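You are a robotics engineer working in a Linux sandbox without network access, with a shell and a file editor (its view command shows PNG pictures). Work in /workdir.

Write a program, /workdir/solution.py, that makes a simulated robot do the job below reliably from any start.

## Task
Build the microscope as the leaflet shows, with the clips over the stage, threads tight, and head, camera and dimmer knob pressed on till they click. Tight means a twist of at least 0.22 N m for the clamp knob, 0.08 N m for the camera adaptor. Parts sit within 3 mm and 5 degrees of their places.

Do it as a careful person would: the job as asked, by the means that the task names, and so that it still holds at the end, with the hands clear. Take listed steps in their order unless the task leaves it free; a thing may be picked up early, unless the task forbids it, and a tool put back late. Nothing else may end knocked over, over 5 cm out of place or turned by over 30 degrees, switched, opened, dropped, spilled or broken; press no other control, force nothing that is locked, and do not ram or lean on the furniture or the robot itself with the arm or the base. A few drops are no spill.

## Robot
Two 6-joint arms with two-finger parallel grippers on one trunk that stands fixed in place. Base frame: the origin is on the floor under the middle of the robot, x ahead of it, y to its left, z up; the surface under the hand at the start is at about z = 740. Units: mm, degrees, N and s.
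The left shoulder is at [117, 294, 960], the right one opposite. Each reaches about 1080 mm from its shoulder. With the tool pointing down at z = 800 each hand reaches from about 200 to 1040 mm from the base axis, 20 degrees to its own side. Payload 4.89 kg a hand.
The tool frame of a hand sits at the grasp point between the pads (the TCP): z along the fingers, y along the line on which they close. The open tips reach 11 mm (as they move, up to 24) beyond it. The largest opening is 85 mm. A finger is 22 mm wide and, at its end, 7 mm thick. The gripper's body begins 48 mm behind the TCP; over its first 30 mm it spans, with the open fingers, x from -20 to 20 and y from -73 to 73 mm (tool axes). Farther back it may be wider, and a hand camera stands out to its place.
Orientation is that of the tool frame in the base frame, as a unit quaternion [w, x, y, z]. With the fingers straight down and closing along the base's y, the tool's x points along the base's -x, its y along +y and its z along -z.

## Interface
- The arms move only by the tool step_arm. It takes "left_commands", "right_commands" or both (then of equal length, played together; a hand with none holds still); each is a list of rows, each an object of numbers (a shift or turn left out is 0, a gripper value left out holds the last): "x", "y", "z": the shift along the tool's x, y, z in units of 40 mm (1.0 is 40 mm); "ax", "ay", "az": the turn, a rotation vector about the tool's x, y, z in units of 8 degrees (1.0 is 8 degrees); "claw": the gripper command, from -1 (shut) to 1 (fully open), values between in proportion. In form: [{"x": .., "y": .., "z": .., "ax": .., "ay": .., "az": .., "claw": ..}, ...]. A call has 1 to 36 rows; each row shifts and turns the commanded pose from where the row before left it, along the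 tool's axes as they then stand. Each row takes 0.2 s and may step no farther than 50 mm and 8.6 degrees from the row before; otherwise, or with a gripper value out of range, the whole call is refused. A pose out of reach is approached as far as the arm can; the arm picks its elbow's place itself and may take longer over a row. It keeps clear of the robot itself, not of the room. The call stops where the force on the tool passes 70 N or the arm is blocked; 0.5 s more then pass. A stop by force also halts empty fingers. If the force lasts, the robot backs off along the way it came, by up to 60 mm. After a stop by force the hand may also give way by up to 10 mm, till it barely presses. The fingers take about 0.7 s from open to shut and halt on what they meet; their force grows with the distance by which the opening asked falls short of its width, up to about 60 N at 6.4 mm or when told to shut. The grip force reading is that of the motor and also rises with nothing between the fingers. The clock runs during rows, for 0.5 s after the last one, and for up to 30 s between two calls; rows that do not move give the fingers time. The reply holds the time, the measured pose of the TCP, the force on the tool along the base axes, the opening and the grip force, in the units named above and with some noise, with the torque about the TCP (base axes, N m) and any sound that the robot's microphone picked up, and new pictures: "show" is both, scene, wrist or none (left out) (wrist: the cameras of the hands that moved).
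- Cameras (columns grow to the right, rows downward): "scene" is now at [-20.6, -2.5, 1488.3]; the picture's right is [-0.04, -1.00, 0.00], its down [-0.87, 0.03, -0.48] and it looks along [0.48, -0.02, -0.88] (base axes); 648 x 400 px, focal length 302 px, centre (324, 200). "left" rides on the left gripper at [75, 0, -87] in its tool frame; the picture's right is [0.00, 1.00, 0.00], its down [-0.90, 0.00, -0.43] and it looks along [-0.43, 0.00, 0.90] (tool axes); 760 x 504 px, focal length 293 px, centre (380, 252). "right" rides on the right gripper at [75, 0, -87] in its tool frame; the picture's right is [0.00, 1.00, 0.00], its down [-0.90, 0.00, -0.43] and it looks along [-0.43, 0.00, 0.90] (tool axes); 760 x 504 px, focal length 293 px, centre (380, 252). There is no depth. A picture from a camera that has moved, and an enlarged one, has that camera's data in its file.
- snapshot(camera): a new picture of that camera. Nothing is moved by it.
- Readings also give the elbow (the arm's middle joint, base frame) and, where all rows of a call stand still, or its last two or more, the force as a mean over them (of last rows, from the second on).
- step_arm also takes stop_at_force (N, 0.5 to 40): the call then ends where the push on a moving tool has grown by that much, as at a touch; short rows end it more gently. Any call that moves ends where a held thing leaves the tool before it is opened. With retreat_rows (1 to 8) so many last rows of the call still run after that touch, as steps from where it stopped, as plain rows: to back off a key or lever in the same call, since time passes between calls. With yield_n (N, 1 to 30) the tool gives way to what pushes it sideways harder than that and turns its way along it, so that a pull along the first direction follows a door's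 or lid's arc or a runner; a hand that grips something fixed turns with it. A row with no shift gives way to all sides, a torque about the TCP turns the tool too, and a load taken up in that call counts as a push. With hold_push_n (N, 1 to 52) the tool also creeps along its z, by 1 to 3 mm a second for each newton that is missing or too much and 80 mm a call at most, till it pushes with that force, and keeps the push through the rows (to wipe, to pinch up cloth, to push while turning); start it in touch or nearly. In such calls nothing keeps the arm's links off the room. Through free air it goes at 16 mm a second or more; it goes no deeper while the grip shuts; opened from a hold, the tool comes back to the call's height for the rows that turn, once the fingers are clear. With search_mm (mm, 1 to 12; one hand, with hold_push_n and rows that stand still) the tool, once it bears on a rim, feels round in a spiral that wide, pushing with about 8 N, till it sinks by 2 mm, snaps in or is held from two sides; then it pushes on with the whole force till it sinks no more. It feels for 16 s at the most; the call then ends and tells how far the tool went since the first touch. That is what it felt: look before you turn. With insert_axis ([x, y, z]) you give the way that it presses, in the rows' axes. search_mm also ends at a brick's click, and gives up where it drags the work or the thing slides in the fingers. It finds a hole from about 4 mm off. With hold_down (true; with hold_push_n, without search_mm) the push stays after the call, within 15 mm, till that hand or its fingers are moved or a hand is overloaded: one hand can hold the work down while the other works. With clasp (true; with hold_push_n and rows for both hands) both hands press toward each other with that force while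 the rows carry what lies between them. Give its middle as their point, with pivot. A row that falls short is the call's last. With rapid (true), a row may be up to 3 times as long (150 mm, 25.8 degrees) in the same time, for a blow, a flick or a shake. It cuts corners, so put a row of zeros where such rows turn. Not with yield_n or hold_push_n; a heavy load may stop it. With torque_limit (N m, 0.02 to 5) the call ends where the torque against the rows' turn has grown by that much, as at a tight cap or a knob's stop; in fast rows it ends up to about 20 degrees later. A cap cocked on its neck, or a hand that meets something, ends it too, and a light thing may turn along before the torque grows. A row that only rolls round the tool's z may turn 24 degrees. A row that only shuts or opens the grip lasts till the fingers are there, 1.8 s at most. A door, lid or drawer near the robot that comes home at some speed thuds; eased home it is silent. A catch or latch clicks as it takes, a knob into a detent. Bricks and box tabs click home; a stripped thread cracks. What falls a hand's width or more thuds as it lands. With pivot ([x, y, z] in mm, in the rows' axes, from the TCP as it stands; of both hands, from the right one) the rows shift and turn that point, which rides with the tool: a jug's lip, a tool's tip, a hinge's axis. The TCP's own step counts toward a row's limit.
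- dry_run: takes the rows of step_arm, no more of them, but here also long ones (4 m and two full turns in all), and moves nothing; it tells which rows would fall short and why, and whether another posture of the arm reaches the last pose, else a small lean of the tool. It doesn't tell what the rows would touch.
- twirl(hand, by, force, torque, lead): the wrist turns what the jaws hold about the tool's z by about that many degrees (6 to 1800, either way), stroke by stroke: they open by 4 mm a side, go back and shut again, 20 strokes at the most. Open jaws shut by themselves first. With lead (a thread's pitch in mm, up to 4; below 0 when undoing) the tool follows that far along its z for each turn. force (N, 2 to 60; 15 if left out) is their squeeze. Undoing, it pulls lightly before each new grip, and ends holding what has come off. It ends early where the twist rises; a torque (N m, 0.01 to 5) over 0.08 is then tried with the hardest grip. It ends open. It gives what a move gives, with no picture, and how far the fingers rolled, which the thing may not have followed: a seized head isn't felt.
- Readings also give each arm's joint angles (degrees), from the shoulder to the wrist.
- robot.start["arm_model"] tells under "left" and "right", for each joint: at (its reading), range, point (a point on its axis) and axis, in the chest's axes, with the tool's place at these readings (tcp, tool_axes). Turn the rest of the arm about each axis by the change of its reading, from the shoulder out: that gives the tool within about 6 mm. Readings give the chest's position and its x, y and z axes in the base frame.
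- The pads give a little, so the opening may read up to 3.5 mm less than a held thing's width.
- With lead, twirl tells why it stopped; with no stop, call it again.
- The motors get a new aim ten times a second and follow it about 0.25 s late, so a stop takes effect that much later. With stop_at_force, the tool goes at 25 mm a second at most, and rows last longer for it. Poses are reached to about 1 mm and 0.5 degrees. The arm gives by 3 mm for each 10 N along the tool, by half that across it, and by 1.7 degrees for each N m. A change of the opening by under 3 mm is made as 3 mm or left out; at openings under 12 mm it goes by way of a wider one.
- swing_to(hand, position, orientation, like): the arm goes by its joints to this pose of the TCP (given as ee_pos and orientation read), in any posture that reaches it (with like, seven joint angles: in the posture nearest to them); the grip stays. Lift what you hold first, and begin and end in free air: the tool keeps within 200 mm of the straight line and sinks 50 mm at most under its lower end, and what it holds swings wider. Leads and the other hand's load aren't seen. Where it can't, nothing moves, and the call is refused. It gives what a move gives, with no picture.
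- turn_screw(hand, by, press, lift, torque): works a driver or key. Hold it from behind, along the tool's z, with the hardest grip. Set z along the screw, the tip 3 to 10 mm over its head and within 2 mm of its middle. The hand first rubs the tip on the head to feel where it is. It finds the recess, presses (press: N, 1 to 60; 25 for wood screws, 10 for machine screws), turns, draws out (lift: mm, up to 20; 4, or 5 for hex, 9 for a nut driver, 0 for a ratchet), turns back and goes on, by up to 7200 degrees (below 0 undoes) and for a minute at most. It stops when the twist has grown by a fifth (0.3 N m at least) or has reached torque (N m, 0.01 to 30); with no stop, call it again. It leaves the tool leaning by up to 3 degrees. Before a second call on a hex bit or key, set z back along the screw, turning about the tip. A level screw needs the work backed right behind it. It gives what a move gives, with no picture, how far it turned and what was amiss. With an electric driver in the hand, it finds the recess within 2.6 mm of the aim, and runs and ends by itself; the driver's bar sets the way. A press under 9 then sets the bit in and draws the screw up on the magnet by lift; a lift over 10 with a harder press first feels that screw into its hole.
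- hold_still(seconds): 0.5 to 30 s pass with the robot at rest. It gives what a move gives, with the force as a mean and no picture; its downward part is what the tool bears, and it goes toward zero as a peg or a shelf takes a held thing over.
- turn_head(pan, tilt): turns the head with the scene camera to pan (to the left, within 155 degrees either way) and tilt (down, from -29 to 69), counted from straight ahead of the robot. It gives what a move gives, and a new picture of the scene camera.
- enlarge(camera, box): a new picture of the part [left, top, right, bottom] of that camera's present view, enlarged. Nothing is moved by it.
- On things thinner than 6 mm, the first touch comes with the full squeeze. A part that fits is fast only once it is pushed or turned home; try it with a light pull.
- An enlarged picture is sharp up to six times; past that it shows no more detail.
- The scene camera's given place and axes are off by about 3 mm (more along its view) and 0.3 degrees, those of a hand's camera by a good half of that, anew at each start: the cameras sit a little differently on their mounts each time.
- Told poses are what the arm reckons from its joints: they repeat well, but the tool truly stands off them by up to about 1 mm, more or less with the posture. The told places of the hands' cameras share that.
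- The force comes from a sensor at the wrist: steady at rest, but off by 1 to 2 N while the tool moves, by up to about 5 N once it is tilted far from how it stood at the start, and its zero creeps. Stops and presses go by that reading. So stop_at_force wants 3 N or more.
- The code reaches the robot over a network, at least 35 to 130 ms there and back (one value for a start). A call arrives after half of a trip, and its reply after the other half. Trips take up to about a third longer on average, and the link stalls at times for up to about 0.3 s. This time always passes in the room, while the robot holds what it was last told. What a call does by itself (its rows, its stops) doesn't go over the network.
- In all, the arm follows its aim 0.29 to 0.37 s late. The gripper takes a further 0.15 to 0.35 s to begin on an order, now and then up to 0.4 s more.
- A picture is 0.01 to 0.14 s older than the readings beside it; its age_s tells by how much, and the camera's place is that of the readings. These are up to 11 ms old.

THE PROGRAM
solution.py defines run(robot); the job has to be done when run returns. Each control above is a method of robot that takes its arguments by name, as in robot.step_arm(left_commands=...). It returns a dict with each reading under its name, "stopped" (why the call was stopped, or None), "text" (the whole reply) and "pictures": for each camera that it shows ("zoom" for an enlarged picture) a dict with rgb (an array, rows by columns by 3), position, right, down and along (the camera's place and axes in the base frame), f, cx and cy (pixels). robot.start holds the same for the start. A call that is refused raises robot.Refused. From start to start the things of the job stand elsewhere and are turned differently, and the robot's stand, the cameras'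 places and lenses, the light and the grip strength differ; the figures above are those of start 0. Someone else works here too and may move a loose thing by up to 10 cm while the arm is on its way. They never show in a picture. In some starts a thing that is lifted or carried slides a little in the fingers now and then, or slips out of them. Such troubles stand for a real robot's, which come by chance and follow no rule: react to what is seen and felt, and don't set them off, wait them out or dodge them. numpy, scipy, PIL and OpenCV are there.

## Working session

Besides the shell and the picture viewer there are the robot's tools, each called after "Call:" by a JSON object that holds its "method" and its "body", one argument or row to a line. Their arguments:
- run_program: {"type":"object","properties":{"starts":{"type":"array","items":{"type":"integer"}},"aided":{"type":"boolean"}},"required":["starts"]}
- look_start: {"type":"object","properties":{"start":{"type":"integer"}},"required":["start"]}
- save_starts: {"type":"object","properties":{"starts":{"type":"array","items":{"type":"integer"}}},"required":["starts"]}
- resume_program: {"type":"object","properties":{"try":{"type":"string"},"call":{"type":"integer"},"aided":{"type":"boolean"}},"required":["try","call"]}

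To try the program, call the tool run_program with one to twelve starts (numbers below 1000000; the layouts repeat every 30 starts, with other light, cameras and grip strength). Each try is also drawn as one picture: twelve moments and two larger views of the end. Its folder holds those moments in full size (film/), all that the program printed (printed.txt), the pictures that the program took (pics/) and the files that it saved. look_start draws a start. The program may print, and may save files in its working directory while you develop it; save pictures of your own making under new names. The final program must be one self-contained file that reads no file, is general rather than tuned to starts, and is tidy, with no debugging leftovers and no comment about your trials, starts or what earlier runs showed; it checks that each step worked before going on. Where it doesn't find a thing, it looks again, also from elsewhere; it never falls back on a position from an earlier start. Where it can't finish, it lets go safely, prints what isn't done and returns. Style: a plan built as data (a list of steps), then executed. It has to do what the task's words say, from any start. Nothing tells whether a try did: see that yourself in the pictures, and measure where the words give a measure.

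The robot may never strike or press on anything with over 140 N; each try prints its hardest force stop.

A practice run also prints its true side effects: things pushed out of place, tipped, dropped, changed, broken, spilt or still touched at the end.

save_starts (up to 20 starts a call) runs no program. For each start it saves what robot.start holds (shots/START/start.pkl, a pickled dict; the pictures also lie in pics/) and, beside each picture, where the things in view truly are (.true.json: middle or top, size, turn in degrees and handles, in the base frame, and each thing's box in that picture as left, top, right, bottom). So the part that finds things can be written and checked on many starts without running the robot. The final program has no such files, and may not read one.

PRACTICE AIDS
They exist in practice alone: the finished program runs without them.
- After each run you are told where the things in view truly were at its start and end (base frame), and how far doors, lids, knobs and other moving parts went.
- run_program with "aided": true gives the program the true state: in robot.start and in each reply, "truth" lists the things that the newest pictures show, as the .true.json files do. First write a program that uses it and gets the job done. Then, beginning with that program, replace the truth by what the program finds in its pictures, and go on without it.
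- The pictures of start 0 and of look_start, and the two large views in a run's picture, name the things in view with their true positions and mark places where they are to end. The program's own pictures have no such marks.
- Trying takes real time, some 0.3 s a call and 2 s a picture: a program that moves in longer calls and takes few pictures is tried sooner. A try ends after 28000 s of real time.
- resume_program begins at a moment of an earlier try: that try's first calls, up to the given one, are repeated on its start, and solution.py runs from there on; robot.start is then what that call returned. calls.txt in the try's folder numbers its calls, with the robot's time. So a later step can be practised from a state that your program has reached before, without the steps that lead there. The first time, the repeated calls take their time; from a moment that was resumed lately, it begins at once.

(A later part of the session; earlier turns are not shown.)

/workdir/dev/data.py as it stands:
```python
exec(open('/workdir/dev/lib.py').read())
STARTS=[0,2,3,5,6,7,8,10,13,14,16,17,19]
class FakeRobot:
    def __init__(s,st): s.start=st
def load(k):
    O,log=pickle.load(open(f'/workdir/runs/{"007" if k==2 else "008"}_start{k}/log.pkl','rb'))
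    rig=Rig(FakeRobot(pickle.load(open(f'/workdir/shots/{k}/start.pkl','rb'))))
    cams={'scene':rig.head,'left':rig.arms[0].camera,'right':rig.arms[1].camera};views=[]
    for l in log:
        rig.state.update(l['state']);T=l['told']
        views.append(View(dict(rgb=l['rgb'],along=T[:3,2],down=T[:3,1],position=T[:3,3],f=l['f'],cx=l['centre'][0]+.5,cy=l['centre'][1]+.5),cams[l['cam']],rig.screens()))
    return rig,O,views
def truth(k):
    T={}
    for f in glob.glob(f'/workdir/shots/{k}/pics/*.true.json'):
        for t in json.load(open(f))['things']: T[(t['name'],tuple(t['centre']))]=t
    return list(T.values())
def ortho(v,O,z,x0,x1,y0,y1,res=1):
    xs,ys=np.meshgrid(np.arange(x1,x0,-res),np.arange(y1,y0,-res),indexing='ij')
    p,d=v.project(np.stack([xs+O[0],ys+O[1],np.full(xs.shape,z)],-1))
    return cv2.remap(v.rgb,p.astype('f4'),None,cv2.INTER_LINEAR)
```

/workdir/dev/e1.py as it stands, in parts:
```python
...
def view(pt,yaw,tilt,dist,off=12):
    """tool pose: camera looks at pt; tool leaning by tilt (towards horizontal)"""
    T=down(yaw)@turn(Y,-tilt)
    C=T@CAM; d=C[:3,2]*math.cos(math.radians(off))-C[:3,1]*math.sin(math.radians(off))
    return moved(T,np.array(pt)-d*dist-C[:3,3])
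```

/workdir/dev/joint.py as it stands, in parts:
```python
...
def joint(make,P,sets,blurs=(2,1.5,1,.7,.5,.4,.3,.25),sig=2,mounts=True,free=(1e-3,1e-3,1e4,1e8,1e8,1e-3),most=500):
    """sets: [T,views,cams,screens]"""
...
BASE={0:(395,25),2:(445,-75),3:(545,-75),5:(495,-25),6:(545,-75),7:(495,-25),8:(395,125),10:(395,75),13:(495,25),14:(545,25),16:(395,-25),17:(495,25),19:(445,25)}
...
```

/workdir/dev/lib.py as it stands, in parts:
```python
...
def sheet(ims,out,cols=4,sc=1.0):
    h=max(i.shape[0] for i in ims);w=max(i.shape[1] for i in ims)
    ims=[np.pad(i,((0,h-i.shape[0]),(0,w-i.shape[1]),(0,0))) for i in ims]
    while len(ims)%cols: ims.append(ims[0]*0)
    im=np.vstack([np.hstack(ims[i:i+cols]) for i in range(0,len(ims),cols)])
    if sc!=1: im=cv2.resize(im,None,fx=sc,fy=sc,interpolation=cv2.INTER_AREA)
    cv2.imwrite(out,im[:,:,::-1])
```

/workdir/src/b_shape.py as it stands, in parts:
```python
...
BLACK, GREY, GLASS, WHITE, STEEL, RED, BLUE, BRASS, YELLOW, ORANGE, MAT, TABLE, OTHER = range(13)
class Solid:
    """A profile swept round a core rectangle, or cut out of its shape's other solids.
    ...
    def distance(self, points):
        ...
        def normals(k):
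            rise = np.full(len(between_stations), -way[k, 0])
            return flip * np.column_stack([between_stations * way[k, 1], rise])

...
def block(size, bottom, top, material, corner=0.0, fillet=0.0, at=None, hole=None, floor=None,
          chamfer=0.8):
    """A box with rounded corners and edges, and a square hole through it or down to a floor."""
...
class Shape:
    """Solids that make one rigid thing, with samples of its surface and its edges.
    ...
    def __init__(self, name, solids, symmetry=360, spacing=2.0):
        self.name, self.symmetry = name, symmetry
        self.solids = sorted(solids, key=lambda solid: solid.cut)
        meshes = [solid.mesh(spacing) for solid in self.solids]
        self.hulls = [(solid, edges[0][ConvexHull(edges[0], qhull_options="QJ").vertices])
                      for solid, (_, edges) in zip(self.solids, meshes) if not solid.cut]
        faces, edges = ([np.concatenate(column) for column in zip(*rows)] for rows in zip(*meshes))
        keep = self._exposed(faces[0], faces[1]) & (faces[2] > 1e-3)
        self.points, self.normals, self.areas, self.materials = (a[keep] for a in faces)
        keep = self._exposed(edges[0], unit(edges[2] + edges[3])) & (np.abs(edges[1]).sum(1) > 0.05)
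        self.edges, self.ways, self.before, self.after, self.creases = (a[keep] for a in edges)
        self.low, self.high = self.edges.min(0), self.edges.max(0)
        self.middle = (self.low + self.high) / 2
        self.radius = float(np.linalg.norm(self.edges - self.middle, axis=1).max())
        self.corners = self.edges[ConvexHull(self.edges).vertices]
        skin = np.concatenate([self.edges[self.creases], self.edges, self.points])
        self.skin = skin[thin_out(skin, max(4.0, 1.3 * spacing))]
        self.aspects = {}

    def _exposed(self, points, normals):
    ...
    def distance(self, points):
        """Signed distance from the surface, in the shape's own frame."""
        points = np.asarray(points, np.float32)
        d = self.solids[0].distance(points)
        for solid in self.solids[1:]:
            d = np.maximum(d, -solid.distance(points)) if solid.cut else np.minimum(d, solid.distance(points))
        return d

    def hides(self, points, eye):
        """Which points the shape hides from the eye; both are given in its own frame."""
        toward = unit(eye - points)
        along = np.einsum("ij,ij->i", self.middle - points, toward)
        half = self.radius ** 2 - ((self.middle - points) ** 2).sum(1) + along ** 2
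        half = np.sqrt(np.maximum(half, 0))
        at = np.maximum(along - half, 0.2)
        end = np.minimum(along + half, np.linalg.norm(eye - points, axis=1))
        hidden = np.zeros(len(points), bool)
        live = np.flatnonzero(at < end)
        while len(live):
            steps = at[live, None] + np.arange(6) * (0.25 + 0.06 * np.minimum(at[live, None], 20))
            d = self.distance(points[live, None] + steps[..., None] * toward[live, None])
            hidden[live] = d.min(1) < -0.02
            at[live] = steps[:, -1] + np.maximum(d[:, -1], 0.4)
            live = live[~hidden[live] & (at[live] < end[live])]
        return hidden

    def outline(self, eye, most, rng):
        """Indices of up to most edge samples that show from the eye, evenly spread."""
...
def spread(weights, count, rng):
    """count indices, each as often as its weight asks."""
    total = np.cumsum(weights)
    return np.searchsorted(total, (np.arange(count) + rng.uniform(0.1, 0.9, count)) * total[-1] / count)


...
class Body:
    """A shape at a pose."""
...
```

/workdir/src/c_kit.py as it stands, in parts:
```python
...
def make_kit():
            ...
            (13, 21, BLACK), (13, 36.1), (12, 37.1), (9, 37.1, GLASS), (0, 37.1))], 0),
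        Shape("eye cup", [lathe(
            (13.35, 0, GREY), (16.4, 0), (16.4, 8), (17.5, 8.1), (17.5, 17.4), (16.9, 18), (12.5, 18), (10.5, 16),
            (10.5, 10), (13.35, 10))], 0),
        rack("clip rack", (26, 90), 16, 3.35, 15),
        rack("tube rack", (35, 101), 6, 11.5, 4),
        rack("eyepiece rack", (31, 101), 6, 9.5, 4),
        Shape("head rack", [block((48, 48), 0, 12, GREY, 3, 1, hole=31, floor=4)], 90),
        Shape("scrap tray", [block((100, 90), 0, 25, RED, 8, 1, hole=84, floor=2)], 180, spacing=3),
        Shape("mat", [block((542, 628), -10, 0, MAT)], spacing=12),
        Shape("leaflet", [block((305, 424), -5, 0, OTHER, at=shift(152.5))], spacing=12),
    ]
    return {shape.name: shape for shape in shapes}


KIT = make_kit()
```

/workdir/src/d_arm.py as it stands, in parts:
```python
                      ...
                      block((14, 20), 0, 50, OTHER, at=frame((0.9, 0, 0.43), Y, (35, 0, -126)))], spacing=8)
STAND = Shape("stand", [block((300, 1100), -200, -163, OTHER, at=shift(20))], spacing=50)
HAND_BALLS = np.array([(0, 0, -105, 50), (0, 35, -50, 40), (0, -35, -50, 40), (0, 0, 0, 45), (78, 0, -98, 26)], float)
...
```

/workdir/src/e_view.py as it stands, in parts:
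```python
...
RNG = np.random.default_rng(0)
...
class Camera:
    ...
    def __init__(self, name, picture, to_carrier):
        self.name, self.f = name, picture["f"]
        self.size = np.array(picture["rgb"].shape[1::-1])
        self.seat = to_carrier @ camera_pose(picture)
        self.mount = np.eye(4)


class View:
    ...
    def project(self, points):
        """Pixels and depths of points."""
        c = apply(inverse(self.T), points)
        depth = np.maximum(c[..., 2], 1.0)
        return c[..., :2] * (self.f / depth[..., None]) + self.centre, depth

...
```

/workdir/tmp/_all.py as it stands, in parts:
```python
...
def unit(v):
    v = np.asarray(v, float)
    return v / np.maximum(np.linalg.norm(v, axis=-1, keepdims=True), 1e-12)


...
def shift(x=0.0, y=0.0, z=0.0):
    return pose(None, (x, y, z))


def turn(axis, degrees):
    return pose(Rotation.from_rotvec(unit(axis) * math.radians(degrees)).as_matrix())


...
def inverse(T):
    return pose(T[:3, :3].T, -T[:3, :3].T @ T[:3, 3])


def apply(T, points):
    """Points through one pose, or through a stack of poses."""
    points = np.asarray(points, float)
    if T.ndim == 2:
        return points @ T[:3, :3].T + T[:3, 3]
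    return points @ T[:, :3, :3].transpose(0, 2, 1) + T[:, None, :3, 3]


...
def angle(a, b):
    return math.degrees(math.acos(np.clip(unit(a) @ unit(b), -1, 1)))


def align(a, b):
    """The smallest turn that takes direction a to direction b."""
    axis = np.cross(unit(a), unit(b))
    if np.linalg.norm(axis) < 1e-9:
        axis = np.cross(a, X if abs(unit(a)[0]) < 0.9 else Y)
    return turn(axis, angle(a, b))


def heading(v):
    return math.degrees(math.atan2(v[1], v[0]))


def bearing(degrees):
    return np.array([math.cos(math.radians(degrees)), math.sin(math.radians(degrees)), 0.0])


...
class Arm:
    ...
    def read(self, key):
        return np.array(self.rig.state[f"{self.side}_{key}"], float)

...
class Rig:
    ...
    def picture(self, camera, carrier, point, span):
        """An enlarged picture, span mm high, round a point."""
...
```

View /workdir/tmp/a.png

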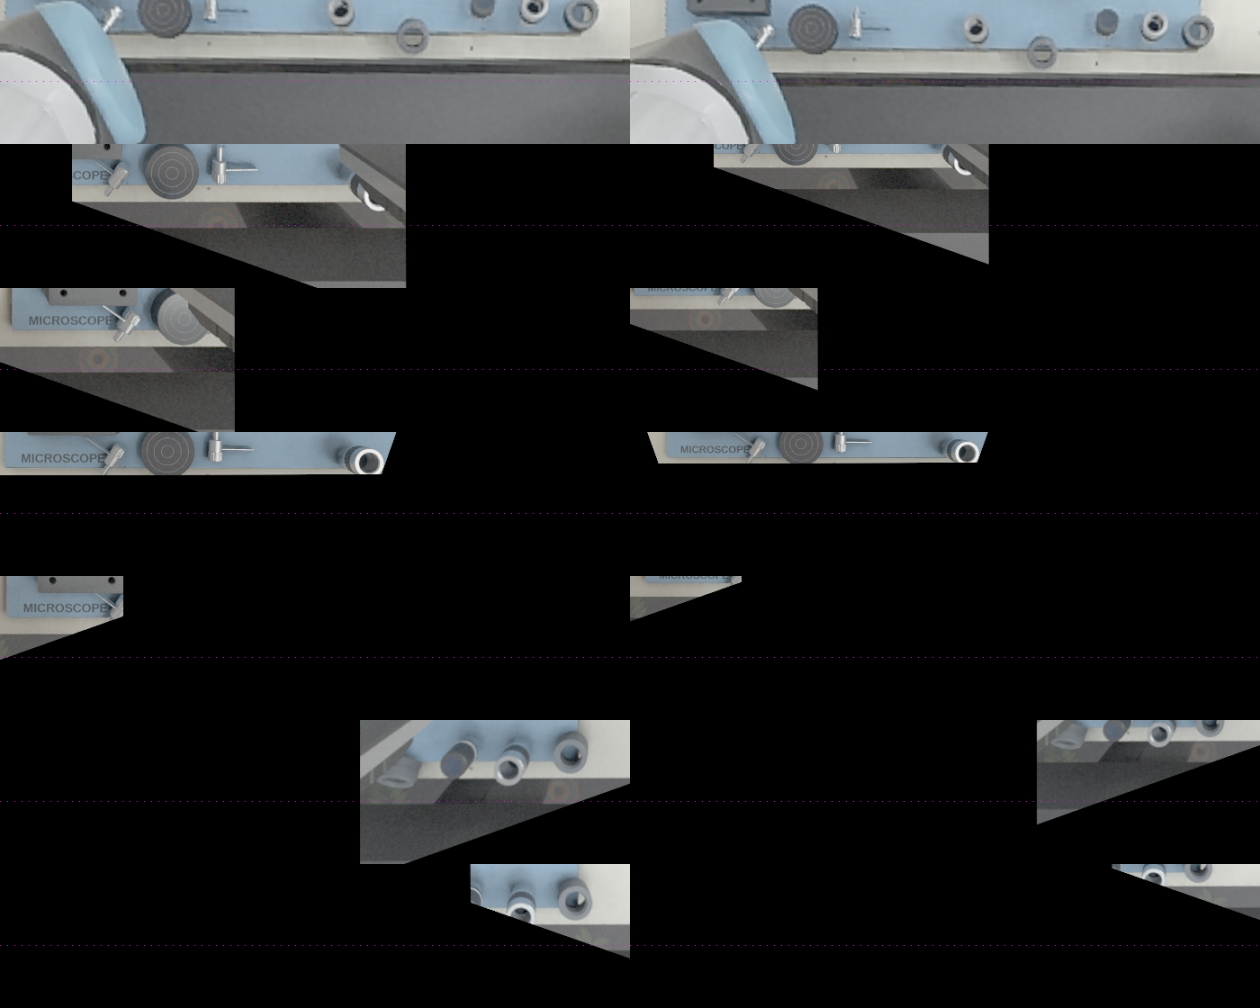

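```bash
cd /workdir; python - <<'E'
p='src/c_kit.py';s=open(p).read()
s=s.replace('''        Shape("scrap tray", [block((100, 90), 0, 25, RED, 8, 1, hole=84, floor=2)], 180, spacing=3),
        Shape("mat", [block((542, 628), -10, 0, MAT)], spacing=12),
        Shape("leaflet", [block((305, 424), -5, 0, OTHER, at=shift(152.5))], spacing=12),
''','''        Shape("scrap tray", [Solid([(-36.5, 0, RED), (7, 0), (7, 20), (4.5, 20), (4.5, 2), (-36.5, 2)], (41.5, 36.5))],
              180, spacing=3),
        Shape("mat", [block((550, 630), 0, 10, MAT, 2)], 180, spacing=12),
        Shape("table", [block((830, 1360), -30, 0, TABLE)], spacing=40),
        Shape("wall", [block((2000, 200), -700, 700, OTHER, at=shift(y=100))], spacing=400),
        Shape("leaflet", [block((305, 425), -4, 0, OTHER, at=turn(Y, -58) @ shift(152.5)),
                          block((70, 425), 0, 110, OTHER, at=shift(125))], spacing=12),
''')
open(p,'w').write(s)
p='src/d_arm.py';s=open(p).read()
s=s.replace("block((300, 1100), -200, -163, OTHER, at=shift(20))","block((330, 1100), -223, -163, OTHER)")
open(p,'w').write(s)
p='src/b_shape.py';s=open(p).read()
s=s.replace("        self.name, self.symmetry = name, symmetry\n","        self.name, self.symmetry, self.spacing = name, symmetry, spacing\n")
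s=s.replace("        self.aspects = {}\n","")
s=s.replace('''    def hides(self, points, eye):
        """Which points the shape''','''    @cached_property
    def balance(self):
        """Its centre of mass."""
        points = np.random.default_rng(0).uniform(self.low, self.high, (30000, 3))
        return points[self.distance(points) < 0].mean(0) * ((1, 0, 1) if self.symmetry == 360 else (0, 0, 1))

    @cached_property
    def rests(self):
        """The turns of the shape in which it can lie on a level surface, the most upright first."""
        corners = self.corners - self.balance
        wobbles = [turn(bearing(a), 3)[:3, :3] for a in range(0, 360, 45)]
        found = {}
        for down in np.unique(ConvexHull(corners).equations[:, :3].round(3), axis=0):
            T = align(down, -Z)
            heights = [-(corners @ (wobble @ T[:3, :3])[2]).min() for wobble in (np.eye(3), *wobbles)]
            if heights[0] < min(heights[1:]) + 0.02:
                side = 0 if abs(down[2]) > 0.98 or self.symmetry != 360 else round(heading(down) / 30) % 12
                found.setdefault((round(angle(down, -Z) / 12), side), T)
        return np.array([found[key] for key in sorted(found)])

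    def hides(self, points, eye):
        """Which points the shape''')
open(p,'w').write(s)
E
cat > src/f_find.py <<'E'


# ---------------------------------------------------------------------------
# Finding things: guessed poses are scored against colours and edges in many pictures
# ---------------------------------------------------------------------------

# The looks of the materials beside the mat's: material, share, then the mean and the spread of
# log brightness, log red / green, log blue / green and log roughness.
LOOKS = np.array([
    (0, 1, 0, 0, 0, 0, 1, 1, 1, 1)])

FAR = 1 << 24
EDGE_BINS = 8


class Evidence:
    """One view, at about a pixel a millimetre: what each pixel may be, and what is known to be there."""

    def __init__(self, view, level):
        self.view = view
        ray = view.T[:3, :3] @ unit([*(view.size / 2 - view.centre), view.f])
        depth = (view.eye[2] - level) / max(-ray[2], 0.3)
        self.zoom = min(1.0, 1.1 * depth / view.f)
        rgb = cv2.resize(view.rgb, None, fx=self.zoom, fy=self.zoom, interpolation=cv2.INTER_AREA)
        self.height, self.width = rgb.shape[:2]
        self.known = np.full(rgb.shape[:2], FAR + OTHER, np.int32)
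        for screen in view.screens:
            self.paint(screen)
        self.tones = cv2.GaussianBlur(np.log(rgb.astype(np.float32) + 12), (0, 0), 0.7)
        self._read_edges()
        self._read_colours()

    def _read_edges(self):
        dx, dy = (cv2.Sobel(self.tones, cv2.CV_32F, *order, scale=1 / 8) for order in ((1, 0), (0, 1)))
        xx, xy, yy = (cv2.GaussianBlur((a * b).mean(2), (0, 0), 0.7) for a, b in ((dx, dx), (dx, dy), (dy, dy)))
        self.slope = np.sqrt(xx + yy)
        self.grain = 0.01 + 1.5 * float(np.percentile(self.slope, 30))
        self.edges = np.zeros((self.height, self.width, EDGE_BINS), np.int8)
        for k in range(EDGE_BINS):
            twice = 2 * math.pi * k / EDGE_BINS
            across = np.maximum((yy - xx) * math.cos(twice) - 2 * xy * math.sin(twice) - 0.6 * (xx + yy), 0)
            self.edges[..., k] = 20 * (1.5 * across / (across + self.grain ** 2) - 0.5)

    def features(self):
        r, g, b = self.tones.transpose(2, 0, 1)
        mat = (b - r > 0.3) & (b - r < 0.9) & (g - r > 0.12) & (b - g < 0.4) & (self.known >= FAR)
        camera = self.view.camera
        if mat.mean() > 0.1 or camera.tint is None:
            camera.tint = np.median(self.tones[mat if mat.any() else ~mat], axis=0)
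        r, g, b = (self.tones - camera.tint).transpose(2, 0, 1)
        return np.stack([(r + g + b) / 3, r - g, b - g, np.log(1 + self.slope / self.grain)], -1)

    def _read_colours(self):
        features = self.features()
        likelihood = np.full((self.height, self.width, OTHER + 1), 0.004, np.float32)
        for material, share, *look in LOOKS:
            mean, width = np.array(look, np.float32).reshape(2, 4)
            off = (features - mean) / width
            likelihood[..., int(material)] += share / (30 * width.prod()) * (
                1 + np.einsum("ijk,ijk->ij", off, off) / 8) ** -6
        self.colours = (10 * np.log(likelihood)).astype(np.int8)

    def pixels(self, points):
        pixels, depth = self.view.project(points)
        return (pixels + 0.5) * self.zoom, depth

    def cells(self, pixels):
        """Flat indices of pixels, and which lie in the picture."""
        u, v = pixels[..., 0], pixels[..., 1]
        inside = (u >= 0) & (u < self.width) & (v >= 0) & (v < self.height)
        return np.where(inside, v.astype(np.int32) * self.width + u.astype(np.int32), 0), inside

    def paint(self, body):
        """Enter a thing as known: its depth and material take the pixels that it covers."""
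        shape = body.shape
        if shape.spacing > 3 or shape.materials[0] == OTHER:
            material = int(shape.materials[0])
            for _, hull in shape.hulls:
                corners = apply(inverse(self.view.T) @ body.T, hull)
                ahead, behind = corners[corners[:, 2] >= 5], corners[corners[:, 2] < 5]
                if len(ahead):
                    cuts = ahead[:, None] + (behind - ahead[:, None]) * (
                        (5 - ahead[:, None, 2:]) / (behind[:, 2:] - ahead[:, None, 2:]))
                    pixels = self.pixels(apply(self.view.T, np.concatenate([ahead, cuts.reshape(-1, 3)])))[0]
                    covered = cv2.fillConvexPoly(np.zeros(self.known.shape, np.uint8),
                                                 cv2.convexHull(pixels.clip(-3e4, 3e4).astype(np.int32)), 1)
                    if material == OTHER:
                        self.known[cv2.dilate(covered, np.ones((7, 7))) > 0] = OTHER
                    else:
                        self.known[(covered > 0) & (self.known >= FAR)] = FAR + material
        else:
            pixels, depth = self.pixels(apply(body.T, shape.points))
            cells, inside = self.cells(pixels)
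            if not inside.any():
                return
            layer = np.full(self.known.size, 2 * FAR, np.float32)
            np.minimum.at(layer, cells[inside], (16 * depth.round() + shape.materials)[inside])
            width = int(1.2 * shape.spacing * self.zoom * self.view.f / depth.mean()) // 2 * 2 + 3
            layer = cv2.erode(layer.reshape(self.known.shape), np.ones((width, width)))
            self.known = np.minimum(self.known, layer.astype(np.int32))

    def explain(self, body):
        """Enter a thing as known, and let its edges count for nothing else."""
        self.paint(body)
        shape = body.shape
        if shape.materials[0] != OTHER and self.cells(self.pixels(body.skin)[0])[1].any():
            chosen = shape.outline(apply(inverse(body.T), self.view.eye), 1500, RNG)
            ends = [self.pixels(apply(body.T, shape.edges[chosen] + side * shape.ways[chosen]))[0]
                    for side in (-0.6, 0.6)]
            lines = np.stack(ends, 1).clip(-3e4, 3e4).astype(np.int32)
            used = cv2.polylines(np.zeros(self.known.shape, np.uint8), lines, False, 1, 4) > 0
            self.edges[used] = np.minimum(self.edges[used], 0)

    def odds(self, cells, materials):
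        """How much better the materials suit these pixels than what is known to be there."""
        colours = self.colours.reshape(-1, OTHER + 1)
        behind = self.known.ravel()[cells] & 15
        odds = (colours[cells, materials].astype(np.float32) - colours[cells, behind]) / 10
        return odds.clip(-3, 3) * (behind != OTHER)

    def seeds(self, material, count):
        """Rays through pixels that look like the material and are not yet accounted for."""
        cells = RNG.integers(self.known.size, size=40000)
        weights = np.maximum(self.odds(cells, material) - 1, 0) ** 2 + 1e-6
        cells = RNG.permutation(cells[spread(weights, count, RNG)])
        pixels = np.column_stack([cells % self.width, cells // self.width]) / self.zoom
        return np.column_stack([(pixels - self.view.centre) / self.view.f, np.ones(count)]) @ self.view.T[:3, :3].T


class Aspects:
    """Samples of the surface and the edges of a shape that show from each of many directions."""
    COUNT, SAMPLES = 120, 64
    _heights = np.linspace(-1, 1, COUNT)
    DIRECTIONS = np.column_stack([np.sqrt(1 - _heights ** 2) * np.cos(2.39996 * np.arange(COUNT)),
                                  np.sqrt(1 - _heights ** 2) * np.sin(2.39996 * np.arange(COUNT)), _heights])

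    def __init__(self, shape):
        self.shape = shape
        self.points = np.zeros((self.COUNT, self.SAMPLES, 3, 3), np.float32)    # surface, edge, a step along it
        self.materials = np.zeros((self.COUNT, self.SAMPLES), np.int8)
        self.area, self.length = np.zeros((2, self.COUNT))

    def nearest(self, directions):
        index = np.argmax(directions @ self.DIRECTIONS.T, axis=1)
        for k in np.unique(index[self.area[index] == 0]):
            self._sample(k)
        return index

    def _sample(self, k):
        shape, toward = self.shape, self.DIRECTIONS[k]
        eye = shape.middle + (300 + 2 * shape.radius) * toward
        areas = shape.areas * np.maximum(shape.normals @ toward, 0)
        chosen = spread(areas, 2 * self.SAMPLES, RNG)
        seen = ~shape.hides(shape.points[chosen] + 0.3 * shape.normals[chosen], eye)
        faces = RNG.permutation(chosen[seen][spread(np.ones(seen.sum()), self.SAMPLES, RNG)])
        edges = RNG.permutation(np.resize(shape.outline(eye, self.SAMPLES, RNG), self.SAMPLES))
        self.points[k] = np.stack([shape.points[faces], shape.edges[edges],
                                   shape.edges[edges] + unit(shape.ways[edges])], 1)
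        self.materials[k] = shape.materials[faces]
        self.area[k] = areas.sum() * seen.mean()
        self.length[k] = 2 * shape.radius + 4 * math.sqrt(self.area[k])


aspects_of = cache(Aspects)
E
sed -i 's/        self.mount = np.eye(4)$/        self.mount = np.eye(4)\n        self.tint = None        # the mat'"'"'s colour as this camera shows it/' src/e_view.py
cat >> dev/joint.py <<'E'
def bench(k):
    T=shift(*BASE[k],750)
    return [Body(KIT['table'],T@shift(215,0,-10)),Body(KIT['mat'],T@shift(100,0,-10)),Body(KIT['leaflet'],T@shift(179,90)),Body(KIT['base'],T)]
E
cat > dev/t.py <<'E'
exec(open('/workdir/dev/joint.py').read())
for n,s in KIT.items():
    if s.spacing<=3: print(n,s.balance,[round(angle(T[2,:3],Z)) for T in s.rests])
rig,O,V=load(5)
t=time.time();E=[Evidence(v,750) for v in V];print(time.time()-t,[round(e.zoom,2) for e in E])
t=time.time()
for e in E:
    for b in bench(5): e.explain(b)
print(time.time()-t)
pal=np.array([(0,0,0),(90,90,90),(20,20,90),(255,255,255),(160,160,160),(255,0,0),(0,0,255),(150,120,0),(255,255,0),(255,128,0),(100,150,200),(200,200,160),(255,0,255),(0,0,0),(0,0,0),(0,0,0)],'u1')
ims=[]
for i in (2,5,12):
    e=E[i];ims+=[cv2.resize(V[i].rgb,(e.width,e.height)),pal[e.known&15],np.repeat(((e.edges.max(2).astype(int)+10)*8).astype('u1')[...,None],3,2)]
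sheet(ims,'tmp/a.png',3)
E
python dev/t.py
```

```text
base [31.43  0.   16.86] [0, 102, 90, 90, 90, 113, 113, 114, 117, 117, 114, 133, 133, 141, 143, 141, 143, 141]
dimmer knob [ 0.   -0.    7.63] [0, 90, 180]
stage plate [ 0.   -0.    5.98] [0, 90, 180]
stage clip [ 1.9  -0.   23.17] [31, 34, 34, 89, 89, 89, 89, 89, 89, 89, 90, 90, 90, 140, 140, 151, 151, 180]
long spacer [ 0.  -0.  19.8] [0, 89, 91, 180]
ring light [48.73  0.    8.86] [0, 67, 69, 89, 90, 90, 90, 90, 90, 109, 109, 126, 126, 136, 136, 145, 145, 170]
short spacer [ 0.   -0.    7.93] [0, 68, 89, 91, 112, 180]
focus arm [54.42  0.   13.12] [0, 69, 69, 89, 90, 89, 89, 90, 91, 90, 102, 91, 102, 90, 108, 108, 117, 117, 148, 148, 156, 156, 156, 156, 171]
column washer [ 0.   -0.    3.99] [0, 90, 180]
clamp knob [ 0.   -0.   10.07] [0, 90, 180]
zoom body [ 0.33 -0.   42.65] [0, 65, 77, 77, 77, 75, 72, 129, 129, 180]
head [-9.01  0.   23.8 ] [0, 23, 72, 72, 89, 89, 89, 89, 91, 90, 90, 91, 90, 90, 109, 109, 170]
camera adaptor [ 0.    0.   14.62] [0, 90, 122, 180]
camera [ 0.   -0.   18.78] [0, 90, 135, 180]
eye tube [ 0.   -0.   18.51] [0, 86, 90, 180]
eyepiece [ 0.   -0.   21.41] [0, 90, 180]
eye cup [ 0.   -0.   10.47] [0, 82, 90, 180]
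clip rack [ 0.   -0.    7.94] [0, 90, 90, 180]
tube rack [ 0.   -0.    2.81] [0, 90, 90, 180]
eyepiece rack [ 0.   -0.    2.86] [0, 90, 90, 180]
head rack [ 0.  -0.   5.2] [0, 90, 90, 180]
scrap tray [ 0.   -0.    5.71] [0, 90, 180]
1.1957311630249023 [1.0, np.float64(0.98), np.float64(0.96), np.float64(0.99), np.float64(0.98), np.float64(0.77), np.float64(0.77), np.float64(0.77), np.float64(0.77), np.float64(0.76), np.float64(0.77), np.float64(0.77), np.float64(0.77), np.float64(0.77), np.float64(0.77), np.float64(0.77), np.float64(0.77), np.float64(0.77)]
0.34546947479248047
```

View /workdir/tmp/a.png

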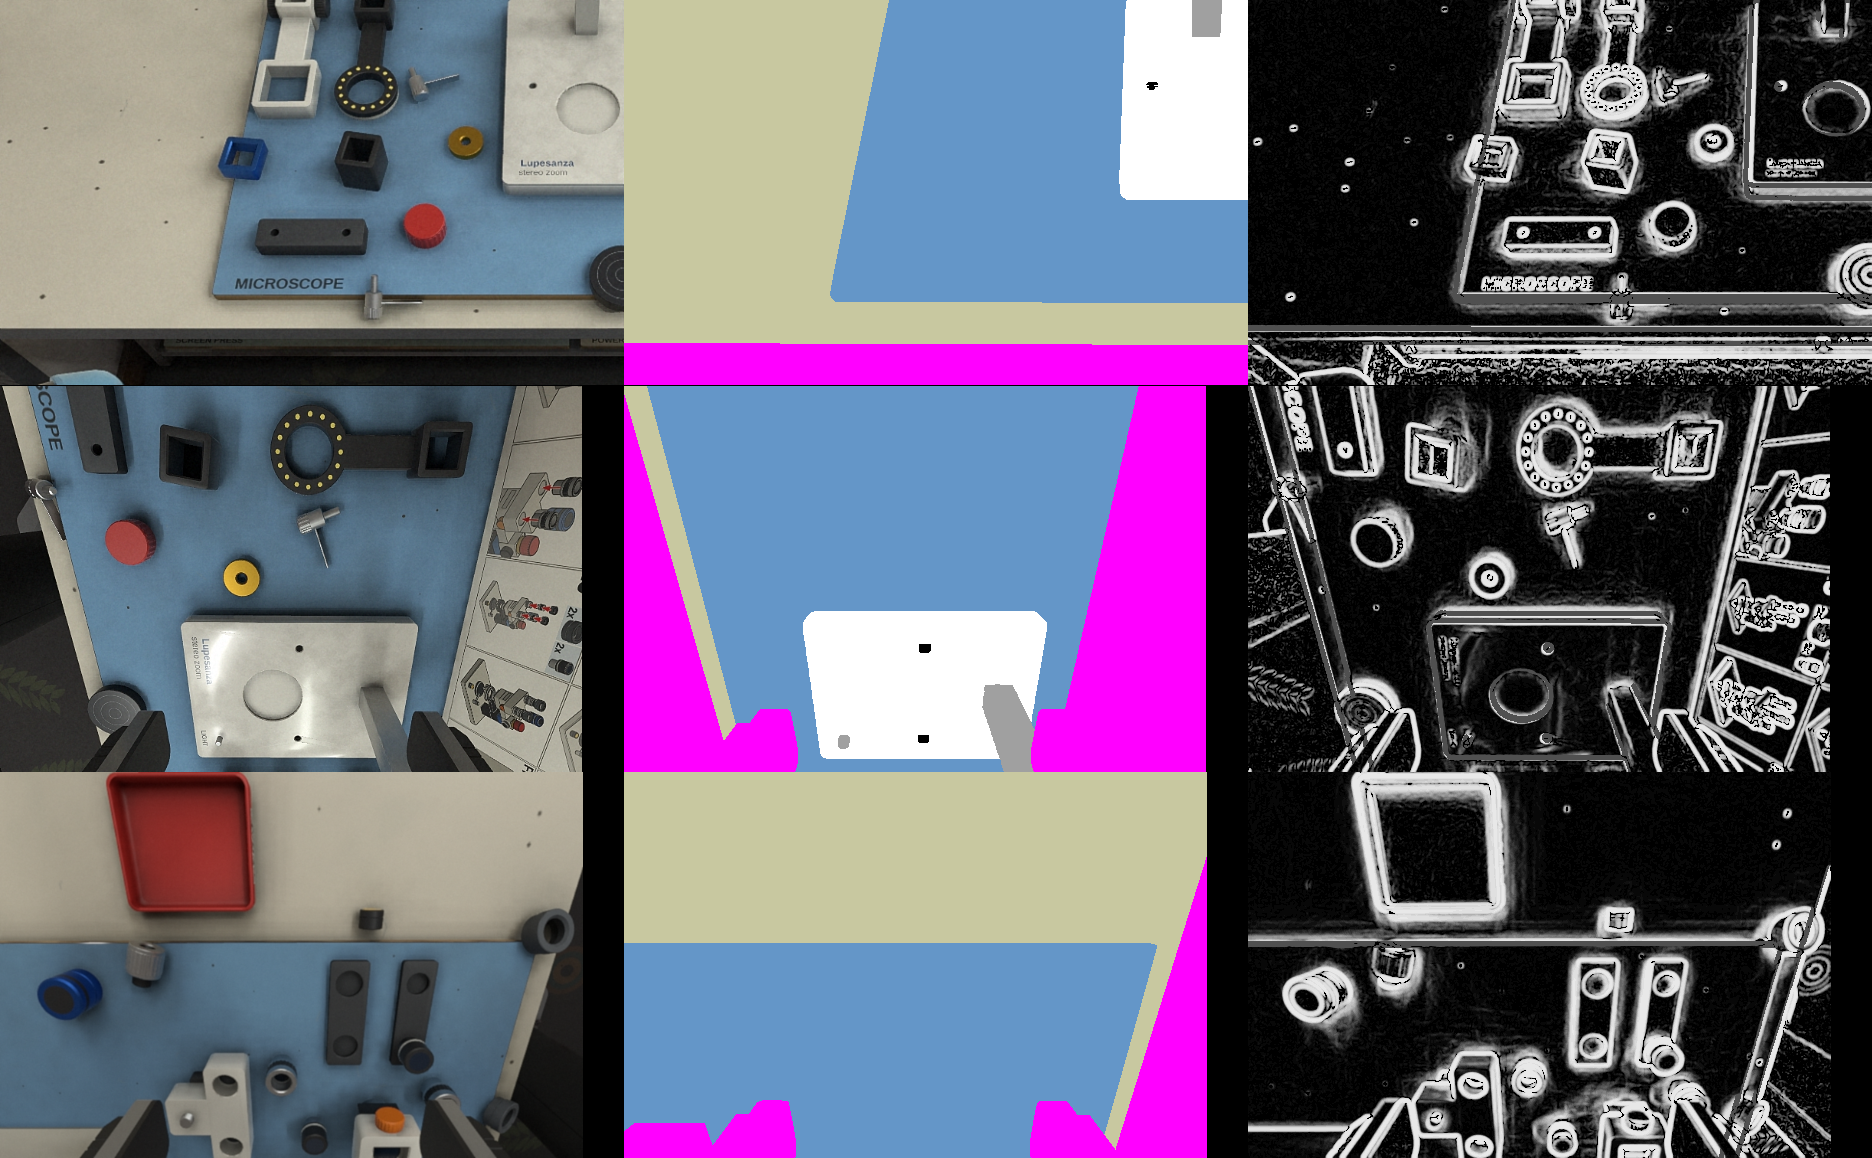

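```bash
cd /workdir && ls && wc -l src/*.py dev/*.py
```

```text
dev
pics
runs
shots
solution.py
src
start0
tile.py
tmp
  112 src/a_geo.py
  282 src/b_shape.py
   98 src/c_kit.py
  141 src/d_arm.py
  196 src/e_view.py
  164 src/f_find.py
  214 src/g_motion.py
    4 dev/build.py
   21 dev/data.py
   43 dev/dimfit.py
   38 dev/e1.py
   35 dev/joint.py
   21 dev/lib.py
   12 dev/m1.py
   14 dev/pic.py
   35 dev/r_survey.py
   17 dev/rect.py
   10 dev/show1.py
    7 dev/show2.py
   14 dev/t.py
   31 dev/x.py
 1509 total
```

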